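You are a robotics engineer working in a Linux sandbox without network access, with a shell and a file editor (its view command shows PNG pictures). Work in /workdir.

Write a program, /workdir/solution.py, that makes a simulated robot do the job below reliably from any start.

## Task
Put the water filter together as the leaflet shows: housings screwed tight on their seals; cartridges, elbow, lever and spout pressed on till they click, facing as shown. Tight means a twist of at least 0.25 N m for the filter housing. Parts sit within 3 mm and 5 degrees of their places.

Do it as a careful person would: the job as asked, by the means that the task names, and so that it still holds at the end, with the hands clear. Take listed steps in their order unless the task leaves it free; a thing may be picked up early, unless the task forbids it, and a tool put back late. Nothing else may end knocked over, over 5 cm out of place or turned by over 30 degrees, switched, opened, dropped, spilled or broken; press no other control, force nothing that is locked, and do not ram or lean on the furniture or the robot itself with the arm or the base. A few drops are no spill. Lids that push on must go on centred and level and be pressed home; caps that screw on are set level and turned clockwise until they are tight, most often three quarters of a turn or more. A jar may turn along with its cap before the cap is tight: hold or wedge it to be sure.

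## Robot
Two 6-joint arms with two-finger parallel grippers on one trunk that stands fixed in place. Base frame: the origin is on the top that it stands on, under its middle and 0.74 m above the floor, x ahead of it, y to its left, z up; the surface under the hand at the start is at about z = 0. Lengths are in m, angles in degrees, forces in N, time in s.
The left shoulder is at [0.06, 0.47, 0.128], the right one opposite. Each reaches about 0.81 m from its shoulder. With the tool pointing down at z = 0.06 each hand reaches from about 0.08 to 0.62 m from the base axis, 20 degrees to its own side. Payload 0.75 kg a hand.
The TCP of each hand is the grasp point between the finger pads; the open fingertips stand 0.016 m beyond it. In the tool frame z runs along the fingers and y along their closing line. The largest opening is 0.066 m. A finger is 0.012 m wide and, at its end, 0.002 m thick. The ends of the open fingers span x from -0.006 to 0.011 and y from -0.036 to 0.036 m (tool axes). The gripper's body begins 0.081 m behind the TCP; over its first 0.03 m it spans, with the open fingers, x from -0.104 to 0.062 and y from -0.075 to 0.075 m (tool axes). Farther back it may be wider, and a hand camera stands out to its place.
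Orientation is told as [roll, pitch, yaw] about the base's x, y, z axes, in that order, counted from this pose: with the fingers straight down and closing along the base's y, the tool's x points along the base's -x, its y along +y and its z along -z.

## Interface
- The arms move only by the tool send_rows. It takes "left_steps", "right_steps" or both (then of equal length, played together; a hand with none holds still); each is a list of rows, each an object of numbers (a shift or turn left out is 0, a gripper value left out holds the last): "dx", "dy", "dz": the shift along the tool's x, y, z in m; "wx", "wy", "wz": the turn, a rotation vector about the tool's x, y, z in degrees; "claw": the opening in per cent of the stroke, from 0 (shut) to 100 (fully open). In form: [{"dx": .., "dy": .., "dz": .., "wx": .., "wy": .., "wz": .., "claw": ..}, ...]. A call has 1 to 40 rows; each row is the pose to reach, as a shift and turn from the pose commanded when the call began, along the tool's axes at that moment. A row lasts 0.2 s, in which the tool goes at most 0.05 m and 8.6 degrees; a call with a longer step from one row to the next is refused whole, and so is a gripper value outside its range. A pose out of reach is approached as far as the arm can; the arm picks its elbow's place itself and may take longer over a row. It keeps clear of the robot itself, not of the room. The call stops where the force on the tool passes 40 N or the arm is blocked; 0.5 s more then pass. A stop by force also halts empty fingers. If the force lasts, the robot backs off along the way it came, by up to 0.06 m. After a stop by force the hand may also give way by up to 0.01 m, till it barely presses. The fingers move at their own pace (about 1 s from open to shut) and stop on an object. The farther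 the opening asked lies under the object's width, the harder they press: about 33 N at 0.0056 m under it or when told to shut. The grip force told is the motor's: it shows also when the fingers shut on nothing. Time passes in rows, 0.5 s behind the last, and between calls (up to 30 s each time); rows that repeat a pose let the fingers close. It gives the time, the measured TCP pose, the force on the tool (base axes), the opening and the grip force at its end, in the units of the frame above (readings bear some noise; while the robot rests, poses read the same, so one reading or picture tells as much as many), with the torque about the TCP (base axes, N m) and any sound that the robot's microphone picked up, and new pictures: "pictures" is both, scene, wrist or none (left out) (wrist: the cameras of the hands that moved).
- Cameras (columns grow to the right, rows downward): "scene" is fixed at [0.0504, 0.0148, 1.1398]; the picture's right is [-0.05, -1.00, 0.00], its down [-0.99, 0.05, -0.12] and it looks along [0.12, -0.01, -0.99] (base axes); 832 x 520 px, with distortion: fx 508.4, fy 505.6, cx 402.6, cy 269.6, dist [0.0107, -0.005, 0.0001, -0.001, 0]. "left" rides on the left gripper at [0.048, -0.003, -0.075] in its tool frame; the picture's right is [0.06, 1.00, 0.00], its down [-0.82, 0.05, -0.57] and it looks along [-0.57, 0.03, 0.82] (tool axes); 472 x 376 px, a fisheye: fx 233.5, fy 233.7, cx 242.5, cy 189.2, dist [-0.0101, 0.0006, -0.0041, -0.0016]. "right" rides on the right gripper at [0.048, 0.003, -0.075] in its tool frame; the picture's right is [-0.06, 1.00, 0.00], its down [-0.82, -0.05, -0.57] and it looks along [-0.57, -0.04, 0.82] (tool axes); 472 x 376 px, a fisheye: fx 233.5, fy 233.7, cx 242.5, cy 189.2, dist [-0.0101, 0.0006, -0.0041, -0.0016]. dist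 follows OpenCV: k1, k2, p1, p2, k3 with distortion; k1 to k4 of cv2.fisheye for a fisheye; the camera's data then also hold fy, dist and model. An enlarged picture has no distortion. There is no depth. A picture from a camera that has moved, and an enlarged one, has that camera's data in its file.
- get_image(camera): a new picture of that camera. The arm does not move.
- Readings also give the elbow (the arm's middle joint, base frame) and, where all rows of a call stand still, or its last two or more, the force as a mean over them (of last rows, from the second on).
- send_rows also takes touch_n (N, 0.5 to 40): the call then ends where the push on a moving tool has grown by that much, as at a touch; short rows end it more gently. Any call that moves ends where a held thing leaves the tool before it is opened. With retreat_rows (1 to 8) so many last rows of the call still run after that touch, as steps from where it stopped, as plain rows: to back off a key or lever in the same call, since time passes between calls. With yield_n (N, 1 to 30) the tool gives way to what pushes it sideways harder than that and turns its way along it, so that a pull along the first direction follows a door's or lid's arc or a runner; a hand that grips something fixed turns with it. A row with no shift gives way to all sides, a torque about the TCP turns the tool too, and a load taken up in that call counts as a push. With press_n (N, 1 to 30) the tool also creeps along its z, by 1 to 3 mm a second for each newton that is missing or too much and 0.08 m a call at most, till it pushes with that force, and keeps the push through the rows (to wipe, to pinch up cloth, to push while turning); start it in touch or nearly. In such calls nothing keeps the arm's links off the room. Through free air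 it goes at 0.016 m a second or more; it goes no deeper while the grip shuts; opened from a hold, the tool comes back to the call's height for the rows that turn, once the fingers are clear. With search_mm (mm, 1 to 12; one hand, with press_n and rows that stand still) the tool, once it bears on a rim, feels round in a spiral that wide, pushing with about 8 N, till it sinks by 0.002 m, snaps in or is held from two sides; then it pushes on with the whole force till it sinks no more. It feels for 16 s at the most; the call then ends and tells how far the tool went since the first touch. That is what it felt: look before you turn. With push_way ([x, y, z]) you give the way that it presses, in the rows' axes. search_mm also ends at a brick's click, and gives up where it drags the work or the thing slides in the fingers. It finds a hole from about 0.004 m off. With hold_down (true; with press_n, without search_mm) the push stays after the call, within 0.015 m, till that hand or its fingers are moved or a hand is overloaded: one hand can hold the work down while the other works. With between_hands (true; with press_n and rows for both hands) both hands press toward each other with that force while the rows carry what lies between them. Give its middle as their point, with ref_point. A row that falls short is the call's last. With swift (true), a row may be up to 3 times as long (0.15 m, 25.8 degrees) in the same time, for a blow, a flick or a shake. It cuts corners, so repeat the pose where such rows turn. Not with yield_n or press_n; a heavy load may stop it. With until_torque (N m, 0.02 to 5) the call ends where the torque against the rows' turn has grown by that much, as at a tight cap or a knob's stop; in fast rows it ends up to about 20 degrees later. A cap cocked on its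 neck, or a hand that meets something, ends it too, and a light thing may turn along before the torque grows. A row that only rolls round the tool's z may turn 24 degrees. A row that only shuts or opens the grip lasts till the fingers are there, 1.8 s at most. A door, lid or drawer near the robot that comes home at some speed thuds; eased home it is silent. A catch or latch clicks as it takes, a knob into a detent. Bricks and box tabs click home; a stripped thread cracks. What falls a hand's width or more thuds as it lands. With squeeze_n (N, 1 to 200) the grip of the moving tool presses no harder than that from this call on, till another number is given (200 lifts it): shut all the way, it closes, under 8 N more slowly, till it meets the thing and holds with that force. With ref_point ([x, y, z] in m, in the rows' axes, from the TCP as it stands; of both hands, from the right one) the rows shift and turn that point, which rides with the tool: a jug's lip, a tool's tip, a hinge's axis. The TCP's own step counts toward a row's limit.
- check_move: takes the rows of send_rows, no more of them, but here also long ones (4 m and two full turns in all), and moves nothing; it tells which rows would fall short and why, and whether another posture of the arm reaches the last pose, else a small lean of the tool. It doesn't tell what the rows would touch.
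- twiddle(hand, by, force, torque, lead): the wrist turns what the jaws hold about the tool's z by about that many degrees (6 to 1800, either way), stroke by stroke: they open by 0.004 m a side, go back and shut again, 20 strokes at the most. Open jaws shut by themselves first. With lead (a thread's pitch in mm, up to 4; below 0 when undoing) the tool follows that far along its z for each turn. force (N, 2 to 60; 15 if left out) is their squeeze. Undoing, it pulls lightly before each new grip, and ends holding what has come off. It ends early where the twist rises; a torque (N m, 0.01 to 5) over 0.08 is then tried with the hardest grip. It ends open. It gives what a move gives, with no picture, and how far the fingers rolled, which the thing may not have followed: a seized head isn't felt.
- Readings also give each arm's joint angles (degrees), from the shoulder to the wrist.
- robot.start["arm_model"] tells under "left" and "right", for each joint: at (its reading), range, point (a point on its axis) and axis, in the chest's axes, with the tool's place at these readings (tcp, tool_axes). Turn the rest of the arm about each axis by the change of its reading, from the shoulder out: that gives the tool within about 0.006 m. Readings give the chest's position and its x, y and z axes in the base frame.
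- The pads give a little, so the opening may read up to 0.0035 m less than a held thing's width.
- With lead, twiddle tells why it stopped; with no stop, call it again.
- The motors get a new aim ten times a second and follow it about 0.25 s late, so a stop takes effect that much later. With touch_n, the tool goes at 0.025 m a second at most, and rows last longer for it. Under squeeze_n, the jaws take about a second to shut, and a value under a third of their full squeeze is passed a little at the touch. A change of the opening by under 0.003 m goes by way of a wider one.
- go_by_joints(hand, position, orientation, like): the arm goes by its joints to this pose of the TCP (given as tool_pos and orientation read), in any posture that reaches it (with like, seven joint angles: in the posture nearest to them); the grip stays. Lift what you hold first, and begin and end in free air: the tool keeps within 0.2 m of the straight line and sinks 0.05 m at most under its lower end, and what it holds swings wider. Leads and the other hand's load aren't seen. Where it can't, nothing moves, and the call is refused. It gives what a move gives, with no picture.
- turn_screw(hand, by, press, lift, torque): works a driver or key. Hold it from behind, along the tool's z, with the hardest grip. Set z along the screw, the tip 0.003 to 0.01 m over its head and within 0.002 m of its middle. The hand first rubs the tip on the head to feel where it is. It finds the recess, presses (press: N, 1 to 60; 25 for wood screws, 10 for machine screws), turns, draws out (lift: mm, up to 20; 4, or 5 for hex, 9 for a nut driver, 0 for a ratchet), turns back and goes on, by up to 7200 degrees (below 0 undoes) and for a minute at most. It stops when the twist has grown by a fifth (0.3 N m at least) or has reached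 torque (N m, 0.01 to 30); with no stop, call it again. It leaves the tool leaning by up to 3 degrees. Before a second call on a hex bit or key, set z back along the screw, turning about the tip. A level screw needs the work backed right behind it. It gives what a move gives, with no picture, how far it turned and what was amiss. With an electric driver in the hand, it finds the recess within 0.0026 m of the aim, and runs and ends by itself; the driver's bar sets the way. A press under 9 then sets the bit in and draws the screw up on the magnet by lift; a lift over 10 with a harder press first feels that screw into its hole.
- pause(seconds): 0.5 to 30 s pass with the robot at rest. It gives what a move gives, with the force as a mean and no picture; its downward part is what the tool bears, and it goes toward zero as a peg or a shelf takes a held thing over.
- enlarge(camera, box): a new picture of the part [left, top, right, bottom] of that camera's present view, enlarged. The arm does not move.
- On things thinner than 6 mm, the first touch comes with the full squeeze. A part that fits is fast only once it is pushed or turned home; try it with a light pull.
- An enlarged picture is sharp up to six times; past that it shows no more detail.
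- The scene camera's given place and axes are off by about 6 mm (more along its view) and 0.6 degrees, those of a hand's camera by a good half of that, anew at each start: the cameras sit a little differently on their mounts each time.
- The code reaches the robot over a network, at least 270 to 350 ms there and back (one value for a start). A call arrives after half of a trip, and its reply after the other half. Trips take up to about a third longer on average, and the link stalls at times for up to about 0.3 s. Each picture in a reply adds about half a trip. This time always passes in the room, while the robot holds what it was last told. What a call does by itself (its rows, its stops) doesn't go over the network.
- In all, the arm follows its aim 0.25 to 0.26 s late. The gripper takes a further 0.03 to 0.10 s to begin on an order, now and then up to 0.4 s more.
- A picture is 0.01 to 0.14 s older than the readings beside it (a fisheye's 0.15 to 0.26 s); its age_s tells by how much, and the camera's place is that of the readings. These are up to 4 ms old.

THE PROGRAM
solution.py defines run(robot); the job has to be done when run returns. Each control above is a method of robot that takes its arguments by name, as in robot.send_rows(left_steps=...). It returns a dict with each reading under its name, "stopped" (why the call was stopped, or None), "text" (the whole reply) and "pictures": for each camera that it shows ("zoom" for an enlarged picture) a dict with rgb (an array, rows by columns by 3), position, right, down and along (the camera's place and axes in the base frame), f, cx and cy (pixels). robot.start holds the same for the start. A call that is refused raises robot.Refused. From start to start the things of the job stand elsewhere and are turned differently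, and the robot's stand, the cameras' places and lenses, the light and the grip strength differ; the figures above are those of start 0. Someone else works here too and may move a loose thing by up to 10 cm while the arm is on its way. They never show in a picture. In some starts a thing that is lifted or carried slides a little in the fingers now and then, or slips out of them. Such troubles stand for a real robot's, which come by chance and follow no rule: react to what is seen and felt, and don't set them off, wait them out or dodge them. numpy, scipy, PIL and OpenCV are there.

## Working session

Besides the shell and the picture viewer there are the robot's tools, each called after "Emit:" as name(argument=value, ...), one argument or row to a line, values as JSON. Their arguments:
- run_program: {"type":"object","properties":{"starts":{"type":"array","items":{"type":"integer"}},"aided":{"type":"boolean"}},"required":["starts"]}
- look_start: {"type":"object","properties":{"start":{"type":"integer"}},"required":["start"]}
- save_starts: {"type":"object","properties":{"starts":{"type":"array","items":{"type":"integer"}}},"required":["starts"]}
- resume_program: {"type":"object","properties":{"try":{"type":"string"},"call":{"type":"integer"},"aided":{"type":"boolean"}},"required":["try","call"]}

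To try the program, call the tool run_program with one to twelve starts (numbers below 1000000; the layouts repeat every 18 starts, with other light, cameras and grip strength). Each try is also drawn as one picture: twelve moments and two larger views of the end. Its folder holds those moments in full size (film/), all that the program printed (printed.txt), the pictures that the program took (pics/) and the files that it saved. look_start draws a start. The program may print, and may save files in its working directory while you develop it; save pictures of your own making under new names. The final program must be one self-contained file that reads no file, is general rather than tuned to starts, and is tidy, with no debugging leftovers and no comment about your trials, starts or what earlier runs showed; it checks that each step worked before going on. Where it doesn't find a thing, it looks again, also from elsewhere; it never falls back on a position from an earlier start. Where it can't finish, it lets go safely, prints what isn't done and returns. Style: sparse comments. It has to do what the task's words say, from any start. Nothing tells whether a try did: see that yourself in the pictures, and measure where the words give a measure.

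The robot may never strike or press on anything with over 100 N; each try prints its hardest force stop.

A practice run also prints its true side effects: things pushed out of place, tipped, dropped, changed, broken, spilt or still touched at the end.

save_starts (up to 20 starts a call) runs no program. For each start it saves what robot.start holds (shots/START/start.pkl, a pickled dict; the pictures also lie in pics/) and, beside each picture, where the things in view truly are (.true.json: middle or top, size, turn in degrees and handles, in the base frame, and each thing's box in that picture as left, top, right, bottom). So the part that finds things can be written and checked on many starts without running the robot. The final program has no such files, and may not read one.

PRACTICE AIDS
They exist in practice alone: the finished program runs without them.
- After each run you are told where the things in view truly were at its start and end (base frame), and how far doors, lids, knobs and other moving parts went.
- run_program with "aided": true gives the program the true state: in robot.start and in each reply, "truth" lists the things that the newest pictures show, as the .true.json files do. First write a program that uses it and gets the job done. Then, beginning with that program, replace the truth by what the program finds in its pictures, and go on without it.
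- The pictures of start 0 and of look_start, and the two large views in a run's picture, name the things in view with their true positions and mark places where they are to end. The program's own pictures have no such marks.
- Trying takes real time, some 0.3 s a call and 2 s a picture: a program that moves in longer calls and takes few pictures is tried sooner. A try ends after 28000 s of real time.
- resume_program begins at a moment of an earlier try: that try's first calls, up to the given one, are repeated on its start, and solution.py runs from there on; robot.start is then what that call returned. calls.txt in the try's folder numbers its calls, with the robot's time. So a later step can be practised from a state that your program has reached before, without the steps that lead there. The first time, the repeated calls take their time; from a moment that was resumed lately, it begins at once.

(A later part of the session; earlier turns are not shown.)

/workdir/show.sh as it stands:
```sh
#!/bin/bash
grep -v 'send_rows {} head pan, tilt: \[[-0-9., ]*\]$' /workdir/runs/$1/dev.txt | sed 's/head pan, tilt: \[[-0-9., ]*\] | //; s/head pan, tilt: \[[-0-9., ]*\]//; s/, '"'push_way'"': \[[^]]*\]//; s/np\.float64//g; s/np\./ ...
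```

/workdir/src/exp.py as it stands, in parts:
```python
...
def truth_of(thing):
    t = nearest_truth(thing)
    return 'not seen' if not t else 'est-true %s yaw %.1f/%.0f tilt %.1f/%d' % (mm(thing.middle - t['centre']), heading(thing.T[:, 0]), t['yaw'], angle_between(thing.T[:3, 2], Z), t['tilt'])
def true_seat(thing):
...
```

```bash
cd /workdir; rm -rf runs/00* runs/01* runs/020* runs/021*; for n in 72 74 76 78 80 82; do echo "== $n"; ./show.sh 024_start$n | grep -E 'DEVDROP|TROUBLE|DONE|FAILED|inspect [a-z]* (True|False)|PLAN' | sed 's/est-true//; s/TROUBLE/!!/; s/; the commanded.*//' | cut -c1-125 | awk '{print}' | sed -n '1,200p' > tmp/d$n.txt; wc -l tmp/d$n.txt; done; cat tmp/d72.txt tmp/d74.txt
```

```text
== 72
73 tmp/d72.txt
== 74
74 tmp/d74.txt
== 76
66 tmp/d76.txt
== 78
78 tmp/d78.txt
== 80
61 tmp/d80.txt
== 82
56 tmp/d82.txt
[64 172s]   inspect carbon True  [-1.2,-0.9,-0.2] yaw -3.6/-57 tilt 0.3/0
[74 200s]   inspect lever True  [-3.2,1.4,-2.6] yaw 96.5/96 tilt 4.2/4
[83 224s]   inspect spout True  [-3.4,0.5,-1.9] yaw -99.0/-99 tilt 2.2/2
[93 258s]   inspect elbow True  [-2.6,0.9,0.1] yaw -121.7/-122 tilt 89.6/90
[94 268s] PLAN first seal left True 0.31 row 2 lean 2 0 yaw 0
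[104 284s] DEVDROP seal 6
[106 288s] !! the seal slipped out of the fingers
[131 335s]   inspect seal True  [-0.8,-1.0,0.4] yaw 2.0/92 tilt 0.7/0
[140 353s]   inspect seal True  [-1.6,-0.2,-0.4] yaw 3.6/79 tilt 6.2/6
[141 360s] PLAN first seal left True 0.71 row 1 lean 14 20 yaw 0
[175 412s] DONE first seal
[175 412s] PLAN second seal left True 0.75 row 1 lean 20 20 yaw 0
[210 468s] DONE second seal
[210 468s] PLAN elbow left True 2.62 row 10 lean 30 60 yaw -0
[221 489s] DEVDROP elbow 9
[223 495s] !! the elbow slipped out of the fingers
[250 550s]   inspect elbow True  [-0.9,-0.1,0.5] yaw -20.1/-20 tilt 114.6/114
[251 557s] PLAN elbow left False 2.63 row 1 lean 8 30 yaw 57
[288 634s]   inspect elbow True  [-2.4,0.7,0.5] yaw 153.0/153 tilt 89.7/90
[288 634s] PLAN elbow right True 3.21 row 34 lean 30 60 yaw -60
[340 728s] DONE elbow
[340 728s] PLAN lever right True 2.42 row 10 lean 34 30 yaw 60
[356 753s] DEVDROP lever 21
[358 762s] !! the lever slipped out of the fingers
[464 1024s] !! no lever can be brought to its place
[570 1253s]   inspect carbon True  [0.8,-2.5,-1.1] yaw 1.3/-57 tilt 0.1/0
[580 1280s]   inspect lever False  [-68.9,-287.8,-28.5] yaw -14.5/-60 tilt 179.7/90
[581 1292s] !! no lever can be brought to its place
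[581 1292s] FAILED lever
[582 1294s] DONE lever
[582 1294s] PLAN sediment cartridge left True 0.22 row 5 lean 15 15 yaw -0
[595 1315s] DEVDROP sediment 11
[597 1321s] !! the sediment slipped out of the fingers
[623 1381s]   inspect sediment True  [-2.4,2.4,0.6] yaw -172.4/8 tilt 89.8/90
[643 1430s]   inspect lever False  [-116.2,-297.5,-28.8] yaw -159.8/-60 tilt 0.9/90
[652 1452s]   inspect lever False  [-95.2,-241.9,-30.3] yaw 97.1/-60 tilt 0.6/90
[726 1642s] !! no sediment can be brought to its place
[809 1845s]   inspect lever True  [230.6,-315.4,-27.6] yaw 77.0/-60 tilt 12.5/90
[810 1851s] !! no sediment can be brought to its place
[810 1851s] FAILED sediment cartridge
[811 1876s] DONE sediment cartridge
[811 1876s] PLAN carbon cartridge left True 0.13 row 6 lean 0 0 yaw 0
[823 1895s] DEVDROP carbon 13
[825 1901s] !! the carbon slipped out of the fingers
[850 1945s]   inspect carbon True  [0.2,-0.8,-0.8] yaw -1.8/-95 tilt 0.8/0
[851 1953s] PLAN carbon cartridge left True 0.11 row 5 lean 15 15 yaw 0
[894 2015s] DONE carbon cartridge
[894 2015s] PLAN first housing right True 0.32 row 14 lean 30 30 yaw 0
[908 2048s] DEVDROP housing 13
[910 2054s] !! the housing slipped out of the fingers
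[937 2112s]   inspect housing True  [-0.3,-1.2,-1.1] yaw -172.9/-172 tilt 90.4/90
[946 2132s]   inspect lever False  [230.6,-315.4,-27.6] yaw 77.0/-60 tilt 12.5/90
[964 2166s]   inspect lever False  [-116.9,-245.6,-28.6] yaw -46.9/-60 tilt 0.7/90
[973 2188s]   inspect lever False  [-116.9,-245.6,-28.6] yaw -46.9/-60 tilt 0.7/90
[982 2209s]   inspect lever False  [-116.9,-245.6,-28.6] yaw -46.9/-60 tilt 0.7/90
[1058 2386s] PLAN first housing right True 0.43 row 17 lean 12 12 yaw -0
[1115 2472s] DONE first housing
[1115 2472s] PLAN second housing left True 1.06 row 20 lean 44 48 yaw 0
[1130 2501s] !! the housing slipped out of the fingers
[1156 2557s]   inspect housing True  [-1.6,-1.2,-0.7] yaw -178.3/-178 tilt 91.0/90
[1242 2756s] PLAN second housing left True 1.73 row 21 lean 34 60 yaw -0
[1298 2844s] DONE second housing
[1298 2844s] PLAN spout right True 2.76 row 53 lean 26 24 yaw -60
[1309 2868s] DEVDROP spout 4
[1311 2872s] !! the spout slipped out of the fingers
[1337 2950s]   inspect spout True  [-2.8,-0.3,-3.1] yaw 165.7/142 tilt 92.2/93
[1374 3035s]   inspect spout True  [-4.0,3.5,2.9] yaw 19.8/142 tilt 87.7/93
[1437 3166s]   inspect spout True  [-2.8,2.4,-3.7] yaw 121.5/142 tilt 92.2/93
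[1438 3174s] PLAN spout right True 6.74 row 405 lean 17 75 yaw -150
[1512 3327s] !! the fingers missed the spout
[1631 3593s] !! the fingers missed the spout
[1631 3593s] FAILED spout
[1635 3605s] DONE spout
[64 175s]   inspect carbon True  [0.3,-1.3,-0.6] yaw -0.8/-102 tilt 0.1/0
[74 206s]   inspect spout True  [-3.6,-1.8,-3.6] yaw -92.3/-93 tilt 1.9/2
[83 252s]   inspect elbow False  [-106.7,-1033.5,-7.0] yaw 107.8/21 tilt 90.4/90
[104 326s]   inspect elbow True  [0.3,-5.1,-0.3] yaw 20.4/21 tilt 89.6/90
[105 334s] PLAN first seal left True 0.22 row 2 lean 1 0 yaw 0
[119 358s] DEVDROP seal 11
[121 364s] !! the seal slipped out of the fingers
[147 417s]   inspect seal True  [1.4,-3.0,-0.1] yaw 0.7/86 tilt 0.5/0
[168 463s]   inspect spout True  [-2.9,-2.4,-3.2] yaw -92.2/-93 tilt 2.1/2
[244 639s] PLAN first seal left True 0.73 row 1 lean 20 20 yaw -0
[279 694s] !! the left arm was stopped in row 1 (left hand): the force on the tool passed its limit at 41 N (the readings are
[307 749s]   inspect spout True  [-3.4,-2.4,-3.6] yaw -92.3/-93 tilt 1.8/2
[403 969s] !! the seal is not where it was
[403 969s] FAILED first seal
[404 976s] DONE first seal
[404 976s] !! no seal can be brought to its place
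[485 1151s]   inspect seal False  [-6.0,2.1,5.0] yaw 14.4/34 tilt 2.3/30
[494 1170s]   inspect seal True  [-2.9,-0.3,0.9] yaw -4.5/34 tilt 29.8/30
[521 1232s] PLAN second seal left True 0.72 row 3 lean 18 12 yaw 0
[557 1285s] DONE second seal
[557 1285s] PLAN elbow left False 5.75 row 61 lean 13 20 yaw -111
[569 1312s] DEVDROP elbow 22
[571 1321s] !! the elbow slipped out of the fingers
[596 1368s]   inspect elbow True  [-0.5,-2.1,-3.5] yaw -145.1/-145 tilt 90.3/90
[687 1595s] PLAN elbow left True 12.87 row 36 lean 20 70 yaw -120
[699 1617s] !! the left arm was stopped in row 3 (left hand): the force on the tool passed its limit at 43 N (the readings ar
[805 1857s] PLAN elbow left False 2.63 row 38 lean 9 10 yaw -34
[835 1922s]   inspect elbow True  [-4.0,-1.4,-0.6] yaw -32.1/-32 tilt 90.2/90
[835 1922s] PLAN elbow right True 1.2 row 36 lean 20 70 yaw 0
[872 1983s] DONE elbow
[872 1983s] PLAN lever left True 0.51 row 21 lean 15 15 yaw 0
[887 2014s] DEVDROP lever 13
[889 2021s] !! the lever slipped out of the fingers
[916 2076s]   inspect lever True  [-4.6,-1.1,-2.4] yaw 89.9/91 tilt 90.3/90
[936 2118s]   inspect spout True  [-1.8,-4.9,-3.3] yaw -92.4/-93 tilt 1.2/2
[1008 2266s] !! no lever can be brought to its place
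[1110 2494s] !! no lever can be brought to its place
[1110 2494s] FAILED lever
[1111 2501s] DONE lever
[1111 2501s] PLAN sediment cartridge left True 0.1 row 6 lean 0 0 yaw 0
[1122 2518s] DEVDROP sediment 3
[1124 2522s] !! the sediment slipped out of the fingers
[1149 2565s]   inspect sediment True  [0.8,-2.7,-0.9] yaw 2.7/10 tilt 0.2/0
[1234 2755s] PLAN sediment cartridge left True 0.15 row 5 lean 15 15 yaw 0
[1270 2808s] DONE sediment cartridge
[1270 2808s] PLAN carbon cartridge left True 0.14 row 6 lean 0 0 yaw 0
[1282 2835s] DEVDROP carbon 3
[1284 2839s] !! the carbon slipped out of the fingers
[1310 2892s]   inspect carbon True  [2.3,0.2,-4.5] yaw 82.9/-96 tilt 89.2/90
[1397 3091s] PLAN carbon cartridge left True 1.07 row 11 lean 29 60 yaw -0
[1510 3266s] !! the carbon does not go in
[1558 3360s]   inspect spout True  [-1.1,-3.5,-3.2] yaw -92.1/-93 tilt 1.8/2
[1559 3368s] PLAN carbon cartridge left True 2.92 row 11 lean 48 60 yaw 0
[1658 3528s] !! the carbon does not go in
[1658 3528s] FAILED carbon cartridge
[1670 3568s] DONE carbon cartridge
[1670 3568s] PLAN first housing right True 0.68 row 13 lean 44 45 yaw -0
[1680 3588s] DEVDROP housing 16
[1682 3594s] !! the housing slipped out of the fingers
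[1785 3826s] PLAN first housing right True 1.01 row 19 lean 35 36 yaw -0
[1838 3912s] DONE first housing
[1838 3912s] !! no housing can be brought to its place
[1940 4145s] !! no housing can be brought to its place
[1964 4188s]   inspect spout True  [-1.3,-4.1,-2.9] yaw -92.5/-93 tilt 1.9/2
[2048 4392s] !! no housing can be brought to its place
[2048 4392s] FAILED second housing
[2048 4392s] DONE second housing
[2048 4392s] PLAN spout right True 0.55 row 29 lean 14 12 yaw 0
[2059 4411s] DEVDROP spout 4
[2061 4416s] !! the spout slipped out of the fingers
[2087 4488s]   inspect spout True  [-6.5,2.7,-2.4] yaw 81.8/151 tilt 90.0/93
[2178 4684s]   inspect spout True  [-1.1,-1.0,-4.8] yaw -142.0/151 tilt 91.3/93
[2179 4692s] PLAN spout right True 5.73 row 415 lean 3 90 yaw -60
[2233 4798s] DONE spout
```

```bash
cd /workdir; ls; wc -l src/*.py; cat build.sh
```

```text
__pycache__
build.sh
dev.py
ft.py
fv.py
mont.py
old
pics
replay.py
runs
shots
show.sh
solution.py
src
start0
sub.py
t1.py
t10.py
t2.py
t20.py
t21.py
t22.py
t23.py
t24.py
t25.py
t26.py
t27.py
t28.py
t29.py
t3.py
t30.py
t31.py
t32.py
t33.py
t34.py
t35.py
t4.py
t5.py
t6.py
t7.py
t8.py
t9.py
tmp
   219 src/arm.py
    75 src/calib.py
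    37 src/cam.py
    56 src/devlib.py
    31 src/exp.py
     6 src/exp1.py
     4 src/exp2.py
    22 src/exp3.py
     8 src/exp4.py
    25 src/fake.py
   406 src/find.py
   149 src/fit.py
    68 src/grasp.py
   433 src/job.py
   167 src/kin.py
    84 src/parts.py
    93 src/plan.py
   100 src/solid.py
   182 src/world.py
  2165 total
#!/bin/bash
# usage: build.sh extra modules
cd /workdir/src; out=/workdir/solution.py; : > $out
for m in kin cam solid parts fit calib arm grasp world plan find job "$@"; do [ -f $m.py ] && cat $m.py >> $out; done
python -m py_compile $out && wc -l $out
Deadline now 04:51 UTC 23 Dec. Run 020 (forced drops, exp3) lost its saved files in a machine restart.
```

```bash
cd /workdir; cat src/job.py
```

```text
# ---- The job

class Step:
    """A part's seat in the base's frame (mm), and how far above it the part first meets the base."""

    def __init__(self, name, kind, seat, entry):
        self.name, self.kind, self.seat, self.entry = name, kind, pose(p=np.array(seat) / 1000), entry / 1000
        self.thing = None


STEPS = (('first seal', 'seal', (-50, 30, 32), 16), ('second seal', 'seal', (50, 30, 32), 16),
         ('elbow', 'elbow', (-72, -47, 34), 14), ('lever', 'lever', (72, -47, 39), 11),
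         ('sediment cartridge', 'sediment', (-50, 30, 48), 12), ('carbon cartridge', 'carbon', (50, 30, 48), 12),
         ('first housing', 'housing', (-50, 30, 36), 112), ('second housing', 'housing', (50, 30, 36), 112),
         ('spout', 'spout', (0, -47, 32.5), 15.5))
PITCH, TIGHT, IN_PLACE, ATTEMPTS = 0.003, 0.27, (0.004, 3.5), 8
WRIST_DRAG = 0.12, 0.35  # N m that the joints' friction adds to a twist: upright, and more with the sine of the lean


class Job:
    def __init__(self, world):
        self.world, self.last = world, None

    def miss(self, thing):
        if thing.seat is None:
            self.world.things.remove(thing)
            self.world.refuted.append((thing.kind, thing.middle))
        raise Trouble('the %s is not where it was' % thing.kind)

    def grasp(self, move):
        """Closes a hand on a part, after two looks on the way in; tells the pose that the hand went for."""
        world, thing, grasps = self.world, move.thing, GRASPS[move.thing.kind]
        arm, T = world.arms[move.side], tool_at(move.side, move.pick[0])
        world.spot, self.last = thing.middle, move
        world.park(world.other(arm))
        if arm.reading.width < STROKE - 0.003:
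            arm.claw(STROKE)
        arm.travel(move.pick[3])
        for distance in (0.03, 0):
            view, others = world.zoom(world.look(arm.side), thing.corners, 25), world.scenery(thing)
            thing.doubt = spread([0.006, 0.006, 0.002], [2, 2, 6])
            fit = thing.refine(view, others, spread(0.0006, 0.3))
            note('  sight', thing.kind, round(fit.score, 2), round(fit.count), pg(fit.miss), truth_of(thing)); snap('sight', view, world, thing)  #dev
            if not fit.good:
                self.miss(thing)
            if thing.seat is not None:
                thing.seat = inv(world.calibration.base()) @ thing.T
            T = min(thing.T @ grasps.G[move.row], key=lambda option: np.linalg.norm(option - T))
            arm.slide(backed(T, distance), 0.3)
            arm.trim(backed(T, distance), within=0.0012)
            if distance:
                arm.claw(grasps.opening[move.row])
        if thing.kind == 'seal' and grasps.cost[move.row]:
            arm.slide(raised(T, -0.002), 0.1, 2)
        self.close(arm, thing, move.row)
        return arm, T

    def close(self, arm, thing, row):
        arm.claw(0)
        note('  width', mm(arm.reading.width))  #dev
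        if abs(arm.reading.width + 0.001 - GRASPS[thing.kind].width[row]) > 0.004:
            raise Trouble('the fingers missed the %s' % thing.kind)
        arm.held, arm.grip, arm.row = thing, inv(arm.T) @ thing.T, row
        arm.grip[1, 3] -= apply(arm.grip, arm.pinch)[1]

    def let_go(self, arm):
        thing = arm.held
        self.world.scenery()
        if thing.seat is not None:
            thing.seat = inv(self.world.calibration.base()) @ thing.T
        arm.held = None
        arm.claw(arm.reading.width + 0.022)

    def release(self, arm):
        self.let_go(arm)
        arm.slide(backed(arm.T, STAND_OFF), 0.4)

    def put_down(self, arm, move):
        goal = move.end.T
        arm.travel(move.place[1])
        if arm.held.kind in ROUND:
            goal = goal @ pose(rz(heading((inv(goal) @ arm.T @ arm.grip)[:, 0])))
        self.place(arm, raised(goal, 0.012))
        arm.slide(raised(goal, -0.002) @ inv(arm.grip), 0.12)
        arm.held.unsure = arm.held.kind not in ROUND
        self.release(arm)

    def bring(self, step):
        """Takes a part, by way of the table if need be, and holds it over its seat; tells the seat as it will go in."""
        world, yaws = self.world, (0,) if step.kind in ROUND else range(-180, 180, 30)
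        for _ in range(5):
            arm = next((arm for arm in world.arms.values() if arm.held), None)
            things = [arm.held] if arm else [thing for thing in world.all(step.kind) if thing.seat is None]
            seat, moves = raised(world.calibration.base() @ step.seat, 0.005 * (step.kind == 'seal')), []
            for thing in things:
                if thing.unsure and not inspect(world, thing):
                    raise Trouble('the %s is not where it was' % thing.kind)
                goals = [Stop(world, thing, seat @ pose(rz(a)), step.entry + 0.02, (1.5 + abs(a) / 180) * (a != 0)) for a in yaws]
                move = first_move(world, thing, goals)
                moves += [(move.cost + 9 * (move.end not in goals), len(moves), move.end in goals, move)] if move else []
            if not moves:
                raise Trouble('no %s can be brought to its place' % step.kind)
            _, _, direct, move = min(moves)
            note('PLAN', step.name, move.side, direct, round(move.cost, 2), 'row', move.row, 'lean %.0f %.0f' % tuple(angle_between(tool_at(move.side, q[0])[:3, 2], -Z) for q in (move.pick, move.place)), 'yaw %.0f' % heading((inv(seat) @ move.end.T)[:, 0]))  #dev
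            if not arm:
                arm, _ = self.grasp(move)
                arm.slide(raised(arm.T, 0.04), 0.4)
                world.refuted.clear()
            world.park(world.other(arm))
            dev_drop(arm, step)  #dev
            if direct:
                arm.travel(move.place[1])
                return arm, step.seat @ pose(rz(heading((inv(seat) @ move.end.T)[:, 0])))
            self.put_down(arm, move)
        raise Trouble('the %s does not come to lie in a useful way' % step.kind)

    def watch(self, arm, step):
        """Takes the other hand's camera to a side view of the work."""
        world, across, base = self.world, arm.T[:3, 1], self.world.calibration.base()
        points = apply(base @ step.seat, np.outer([0, 0.01, 0.03, 0.05], Z) + step.entry * Z)
        world.go_to_see(world.other(arm), np.vstack([points, points, apply(base, BASE_MARKS)]), (0.24, 0.4),
                        (30, 58 if step.kind == 'spout' else 75), [arm.held],
                        lambda q, eyes: 1 - np.abs(unit(eyes - points[0]) @ across))

    def behold(self, arm, thing, socket):
        """Enlarged views of a part at the base from both hands, and the pose of the base that they agree on."""
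        world, (foot,) = self.world, self.world.all('base')
        others, wide = world.scenery(foot), world.look(arm.side)
        views = [world.zoom(wide, np.vstack([thing.corners, socket]), 12)]
        fit = world.follow_base([wide, *views])
        base, seen = wide.T @ fit.in_camera if fit.good else world.calibration.base(), fit.good
        anchor = fit  #dev
        if not world.parked(world.other(arm)):
            far = world.zoom(world.look(world.other(arm).side), np.vstack([thing.corners, foot.corners]), 5)
            anchor = Fit([far], foot.model, base, spread(0.003, 0.5), others)
            if anchor.score > 0.5:
                far.T = base @ inv(anchor.T) @ far.T
                views, seen = [far, *views], True
        note('  base %.2f/%d anchor %.2f/%d %s' % (fit.score, fit.count, anchor.score, anchor.count, pg(anchor.miss)))  #dev
        if not seen:
            raise Trouble('the base is not where it was')
        return views, base

    def measure(self, arm, socket, slip):
        """Finds the held part in the hand, where it may have slid by about slip; tells the pose of the base."""
        views, base = self.behold(arm, arm.held, socket)
        keep_views(self.world, views, 'hand', arm)  #dev
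        find_in_hand(self.world, arm, views, slip)
        for k, view in enumerate(views): snap('measure%d' % k, view, self.world, arm.held, *self.world.all('base'))  #dev
        return base

    def place(self, arm, T, speed=0.3):
        arm.slide(T @ inv(arm.grip), speed)
        arm.trim(T @ inv(arm.grip), T[:3, 3])

    def off(self, arm, T):
        return gap(arm.T @ arm.grip, T, T[:3, 3])

    def insert(self, arm, seat, entry, hovering=False):
        """Leads the held part's lower end a little way in; tells its seat as the cameras saw it."""
        world, thing = self.world, arm.held
        socket = apply(world.calibration.base() @ seat, rz(np.arange(0, 360, 90)) @ [thing.model.half[0] + 0.003, 0, entry])
        for offset in [0 * X, 0 * X, *(rz(np.arange(0, 720, 144)) @ X * 0.0018)]:
            for _ in range(3):
                goal = self.measure(arm, socket, 0.002 if hovering else 0.0035) @ seat
                if thing.kind in ROUND:
                    goal = goal @ pose(rz(heading((inv(goal) @ thing.T)[:, 0])))
                aim = pose(p=offset) @ goal
                close, hovering = hovering and np.linalg.norm(self.off(arm, aim)[:2]) < 0.004, True
                self.place(arm, raised(aim, entry + 0.005), 0.2)
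                if close:
                    break
            note('  hover', pg(self.off(arm, goal)))  #dev
            for push in (0, 1):
                arm.slide(raised(aim, entry - 0.007) @ inv(arm.grip), 0.12, push)
                note('  lowered', push, pg(self.off(arm, goal)), force_of(arm), world.sounds)  #dev
                if self.off(arm, goal)[2] < entry - 0.0035:
                    return goal
            arm.slide(raised(aim, entry + 0.006) @ inv(arm.grip), 0.2)
        raise Trouble('the %s does not go in' % thing.kind)

    def check(self, step, arm=None, height=np.inf, turn=np.inf):
        """Measures how far a part that was let go stands above its seat, and how far it is turned.

        Where it is not seen, or seems to be off by more than height or turn, it is looked at from elsewhere."""
        world, thing, seen, result = self.world, step.thing, [], None
        for _ in range(3):
            world.scenery()
            arm = arm or take_post(world, thing.corners[::9], *near_look(thing, seen)[1:])
            if not arm:
                raise Trouble('no hand can look at the %s' % step.kind)
            views, base = self.behold(arm, thing, thing.corners)
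            expected = base @ pose(rz(heading(thing.seat[:, 0])), [*step.seat[:2, 3], thing.seat[2, 3]])
            keep_views(world, views, 'check', thing, expected=expected, base=base)  #dev
            if find_seated(world, thing, views, expected):
                thing.seat, before = inv(base) @ thing.T, result
                foot = apply(inv(step.seat) @ thing.seat, thing.model.corners[thing.model.corners[:, 2] < 0.0001])
                result = foot[:, 2].max(), 0 if step.kind in ROUND else abs(heading(thing.seat[:, 0]))
                note('  check', step.name, mm(result[0]), 'tilt %.1f yaw %.1f' % (angle_between(thing.seat[:3, 2], Z), heading(thing.seat[:, 0])), true_seat(thing))  #dev
                for k, view in enumerate(views): snap('check%d' % k, view, world, thing)  #dev
                if before or result[0] < height and result[1] < turn:
                    break
            arm, seen = None, seen + views
        if not result:
            thing.seat = None
            self.miss(thing)
        return result

    def redo(self, step, why):
        step.thing.seat, step.thing.unsure = None, step.kind == 'seal'
        raise Trouble('the %s %s' % (step.kind, why))

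    def confirm(self, step, arm=None):
        height, turn = self.check(step, arm, *IN_PLACE)
        if height > IN_PLACE[0]:
            self.redo(step, 'is not down on its seat')
        if turn > IN_PLACE[1]:
            self.redo(step, 'faces the wrong way')

    def lay_seal(self, step, arm, goal):
        if arm:
            arm.slide(raised(goal, 0.002) @ inv(arm.grip), 0.12)
            self.release(arm)
        self.confirm(step, arm)

    def align(self, step):
        """Turns a part that is loose in its socket to face the right way, and keeps hold of it."""
        world, thing = self.world, step.thing
        for _ in range(8):
            world.scenery()
            yaw = 0 if step.kind in ROUND else heading(thing.seat[:, 0])
            stroke = Stroke(world, thing, -yaw)
            note('STROKE', stroke.side, stroke.row, round(stroke.angle), round(stroke.cost, 1))  #dev
            arm, _ = self.grasp(stroke)
            last, pivot = abs(stroke.angle + yaw) < 0.1, apply(thing.T, arm.pinch * Z)
            angle = -heading(thing.seat[:, 0]) if last and yaw else stroke.angle
            arm.swing(arm.T, pivot, (0, angle), speed=0.4)
            if last:
                facing = world.calibration.base()[:3, :3] if yaw else rz(heading(thing.T[:, 0]))
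                return arm, pose(facing, [*pivot[:2], step.seat[2, 3]])
            self.release(arm)
        raise Trouble('the %s cannot be turned round' % step.kind)

    def press_on(self, step, arm, goal):
        """Presses straight down, harder and harder, till the part clicks."""
        world = self.world
        if arm and abs(heading(step.thing.seat[:, 0])) > 1:
            self.release(arm)
            self.check(step, arm)
            arm = None
        if not arm:
            arm, goal = self.align(step)
        aim, point = raised(goal, -0.001), apply(goal, arm.pinch)
        for force in (2, 5, 8, 12, 16, 20, 24):
            if world.sounds[-1:] == ['snap']:
                break
            arm.follow(posture_near(arm.side, aim @ inv(arm.grip), arm.q)[None], 0.12, force)
            off = gap(arm.T @ arm.grip, goal, point)
            note('  press', force, pg(self.off(arm, goal)), force_of(arm), world.sounds)  #dev
            aim = nudged(aim, -0.6 * off * [1, 1, 0, 1, 1, 1], point)
            if off[2] < -0.006:
                break
        if world.sounds[-1:] != ['snap']:
            self.redo(step, 'does not click')
        self.release(arm)
        self.confirm(step, arm)
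        if world.sounds[-1:] != ['snap']:
            raise Trouble('the %s has come loose again' % step.kind)

    def twist(self, arm, start, pivot, angle):
        """Turns a housing by up to an angle; tells how far, and whether the wrist has felt it tight."""
        limit = TIGHT + WRIST_DRAG[0] + WRIST_DRAG[1] * np.linalg.norm(start[:2, 2])
        done, firm, stopped = 0, 0, False
        while done > angle or stopped or firm:
            end, options = (done - 7, {'push': 7}) if firm or stopped else (angle, {'push': 3, 'until_torque': 0.35})
            reply = arm.swing(start, pivot, (done, end), PITCH / 360, speed=0.8, **options)
            stopped, torque = reply['stopped'], reply[arm.side + '_wrist_torque'][2]
            done = (heading((arm.T @ inv(start))[:, 0]) - 20) % 360 - 340 if stopped else end
            note('  turn', round(done), bool(stopped), force_of(arm), round(limit, 2), self.world.sounds)  #dev
            if not stopped and (torque > limit + 0.3 or firm and firm + torque > 2 * limit):
                return done, True
            firm = torque if not stopped and torque > limit - 0.05 and done > angle - 15 else 0
        return done, False

    def strokes(self, thing):
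        """Turns a housing clockwise by a turn or so, stroke by stroke; tells whether it has become tight."""
        stroke, turned = Stroke(self.world, thing, -300), 0
        note('STROKE', stroke.side, stroke.row, round(stroke.angle), round(stroke.cost, 1))  #dev
        arm, start = self.grasp(stroke)
        upright, pivot = thing.T, apply(thing.T, arm.pinch)
        while True:
            angle, tight = self.twist(arm, raised(start, turned * PITCH / 360), pivot, stroke.angle)
            turned += angle
            if tight or turned < -400:
                arm.follow(arm.q[None], 0.5)
                self.release(arm)
                return arm, tight
            self.let_go(arm)
            arm.swing(raised(start, turned * PITCH / 360), pivot, (angle, 0))
            arm.trim(raised(start, turned * PITCH / 360), within=0.0012)
            thing.T = raised(upright, turned * PITCH / 360)
            self.close(arm, thing, stroke.row)

    def screw_on(self, step, arm, goal):
        """Turns a housing till it feels tight and is seen to sit on its seal."""
        if arm:
            arm.slide(raised(goal, 0.006) @ inv(arm.grip), 0.12, 2)
            note('  down', pg(self.off(arm, goal)), force_of(arm), self.world.sounds)  #dev
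            self.release(arm)
            self.check(step, arm)
        for rounds in range(5):
            self.world.scenery()
            arm, tight = self.strokes(step.thing)
            height, _ = self.check(step, arm, 0.002 if tight else np.inf)
            if tight and height < 0.002:
                return
            if height > 0.008 and rounds:
                self.redo(step, 'has not caught the thread')
        raise Trouble('the housing is not tight on its seal')

    def mount(self, step):
        world, arm, goal = self.world, None, None
        if not step.thing or step.thing.seat is None:
            arm, seat = self.bring(step)
            step.thing, world.spot = arm.held, arm.T[:3, 3]
            self.watch(arm, step)
            world.sounds.clear()
            goal = self.insert(arm, seat, step.entry)
            if step.kind == 'housing':
                arm.slide(raised(goal, 0.098) @ inv(arm.grip), 0.12)
                self.place(arm, raised(goal, 0.03))
                goal = self.insert(arm, seat, 0.0145, True)
            step.thing.seat = seat
        {'seal': self.lay_seal, 'housing': self.screw_on}.get(step.kind, self.press_on)(step, arm, goal)

    def retreat(self, arm):
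        """Gets a hand clear of things: up with what it carries, else back with open fingers."""
        world = self.world
        if arm.held and arm.held.seat is not None:
            self.let_go(arm)
        elif not arm.held and arm.reading.width < STROKE - 0.003:
            arm.claw(arm.reading.width + 0.022)
        for way in (0, 0.04, 0.075, 0.11, 0.14):
            path = straight(arm.side, arm.q, raised(arm.T, way) if arm.held else backed(arm.T, way))
            if np.isfinite(strain(path)).all() and clearance(arm.side, path[-1], arm.balls(), world.obstacles(arm)) > 0.025:
                return way and arm.follow(path[1:], 0.3)

    def do(self, step):
        """Carries a step through; after a mishap it gets clear, looks at everything again and goes on from there."""
        world = self.world
        for attempt in range(ATTEMPTS):
            try:
                if attempt:
                    for arm in world.arms.values():
                        self.retreat(arm)
                    for arm in world.arms.values():
                        world.park(arm)
                    take_stock(world, [world.spot, world.calibration.base()[:3, 3]])
                return self.mount(step)
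            except Trouble as trouble:
                print('%s: %s' % (step.name, trouble))
                note('TROUBLE', trouble); keep_views(world, [], 'state')  #dev
                if self.last:
                    world.spoilt[self.last.side, self.last.thing.kind][self.last.row] += 1 + attempt
        raise Trouble('the %s failed too often' % step.name)

    def holds(self, step):
        """Tells whether a part that stands in the open is still in its place."""
        try:
            if step.kind not in ROUND:
                self.confirm(step)
        except Trouble as trouble:
            print('last look: %s' % trouble)
            note('TROUBLE', trouble)  #dev
        return step.thing.seat is not None

    def prepare(self):
        """Finds the base, learns the arms' errors from it and finds all parts."""
        world = self.world
        for _ in range(3):
            try:
                world.things, world.calibration = [], Calibration()
                for arm in world.arms.values():
                    world.park(arm)
                find_base(world)
                for arm in world.arms.values():
                    world.park(world.other(arm))
                    world.calibrate(arm)
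                take_stock(world)
                world.begun = True
                return
            except Trouble as trouble:
                print('looking round: %s' % trouble)
                note('TROUBLE', trouble)  #dev
        raise Trouble('the parts cannot be found')

    def clear(self):
        """Lays down what is held and takes the hands away."""
        world = self.world
        for arm in world.arms.values():
            try:
                self.retreat(arm)
                if arm.held:
                    here = Stop(world, arm.held, arm.held.T)
                    here.keep_to(arm)
                    moves = [Move(arm.held, here, Stop(world, arm.held, T, wary=False)) for T in free_spots(world, arm.held, 60)]
                    for move in sorted((move for move in moves if move.cost < np.inf), key=lambda move: move.cost)[:1]:
                        self.put_down(arm, move)
                world.park(arm)
            except Trouble as trouble:
                print('The %s hand is not clear: %s' % (arm.side, trouble))


def run(robot):
    job, steps = Job(World(robot)), [Step(*step) for step in STEPS]
    steps = dev_steps(steps)  #dev
    left = list(steps)
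    try:
        job.prepare()
        for _ in range(2):
            while left:
                job.do(left[0])
                note('DONE', left[0].name)  #dev
                left.pop(0)
            left = [step for step in steps if not job.holds(step)]
            if not left:
                break
    except Trouble as trouble:
        print('Stopped: %s.' % trouble)
    job.clear()
    print('Not done: %s.' % ', '.join(step.name for step in left) if left else 'The filter is put together.')
```

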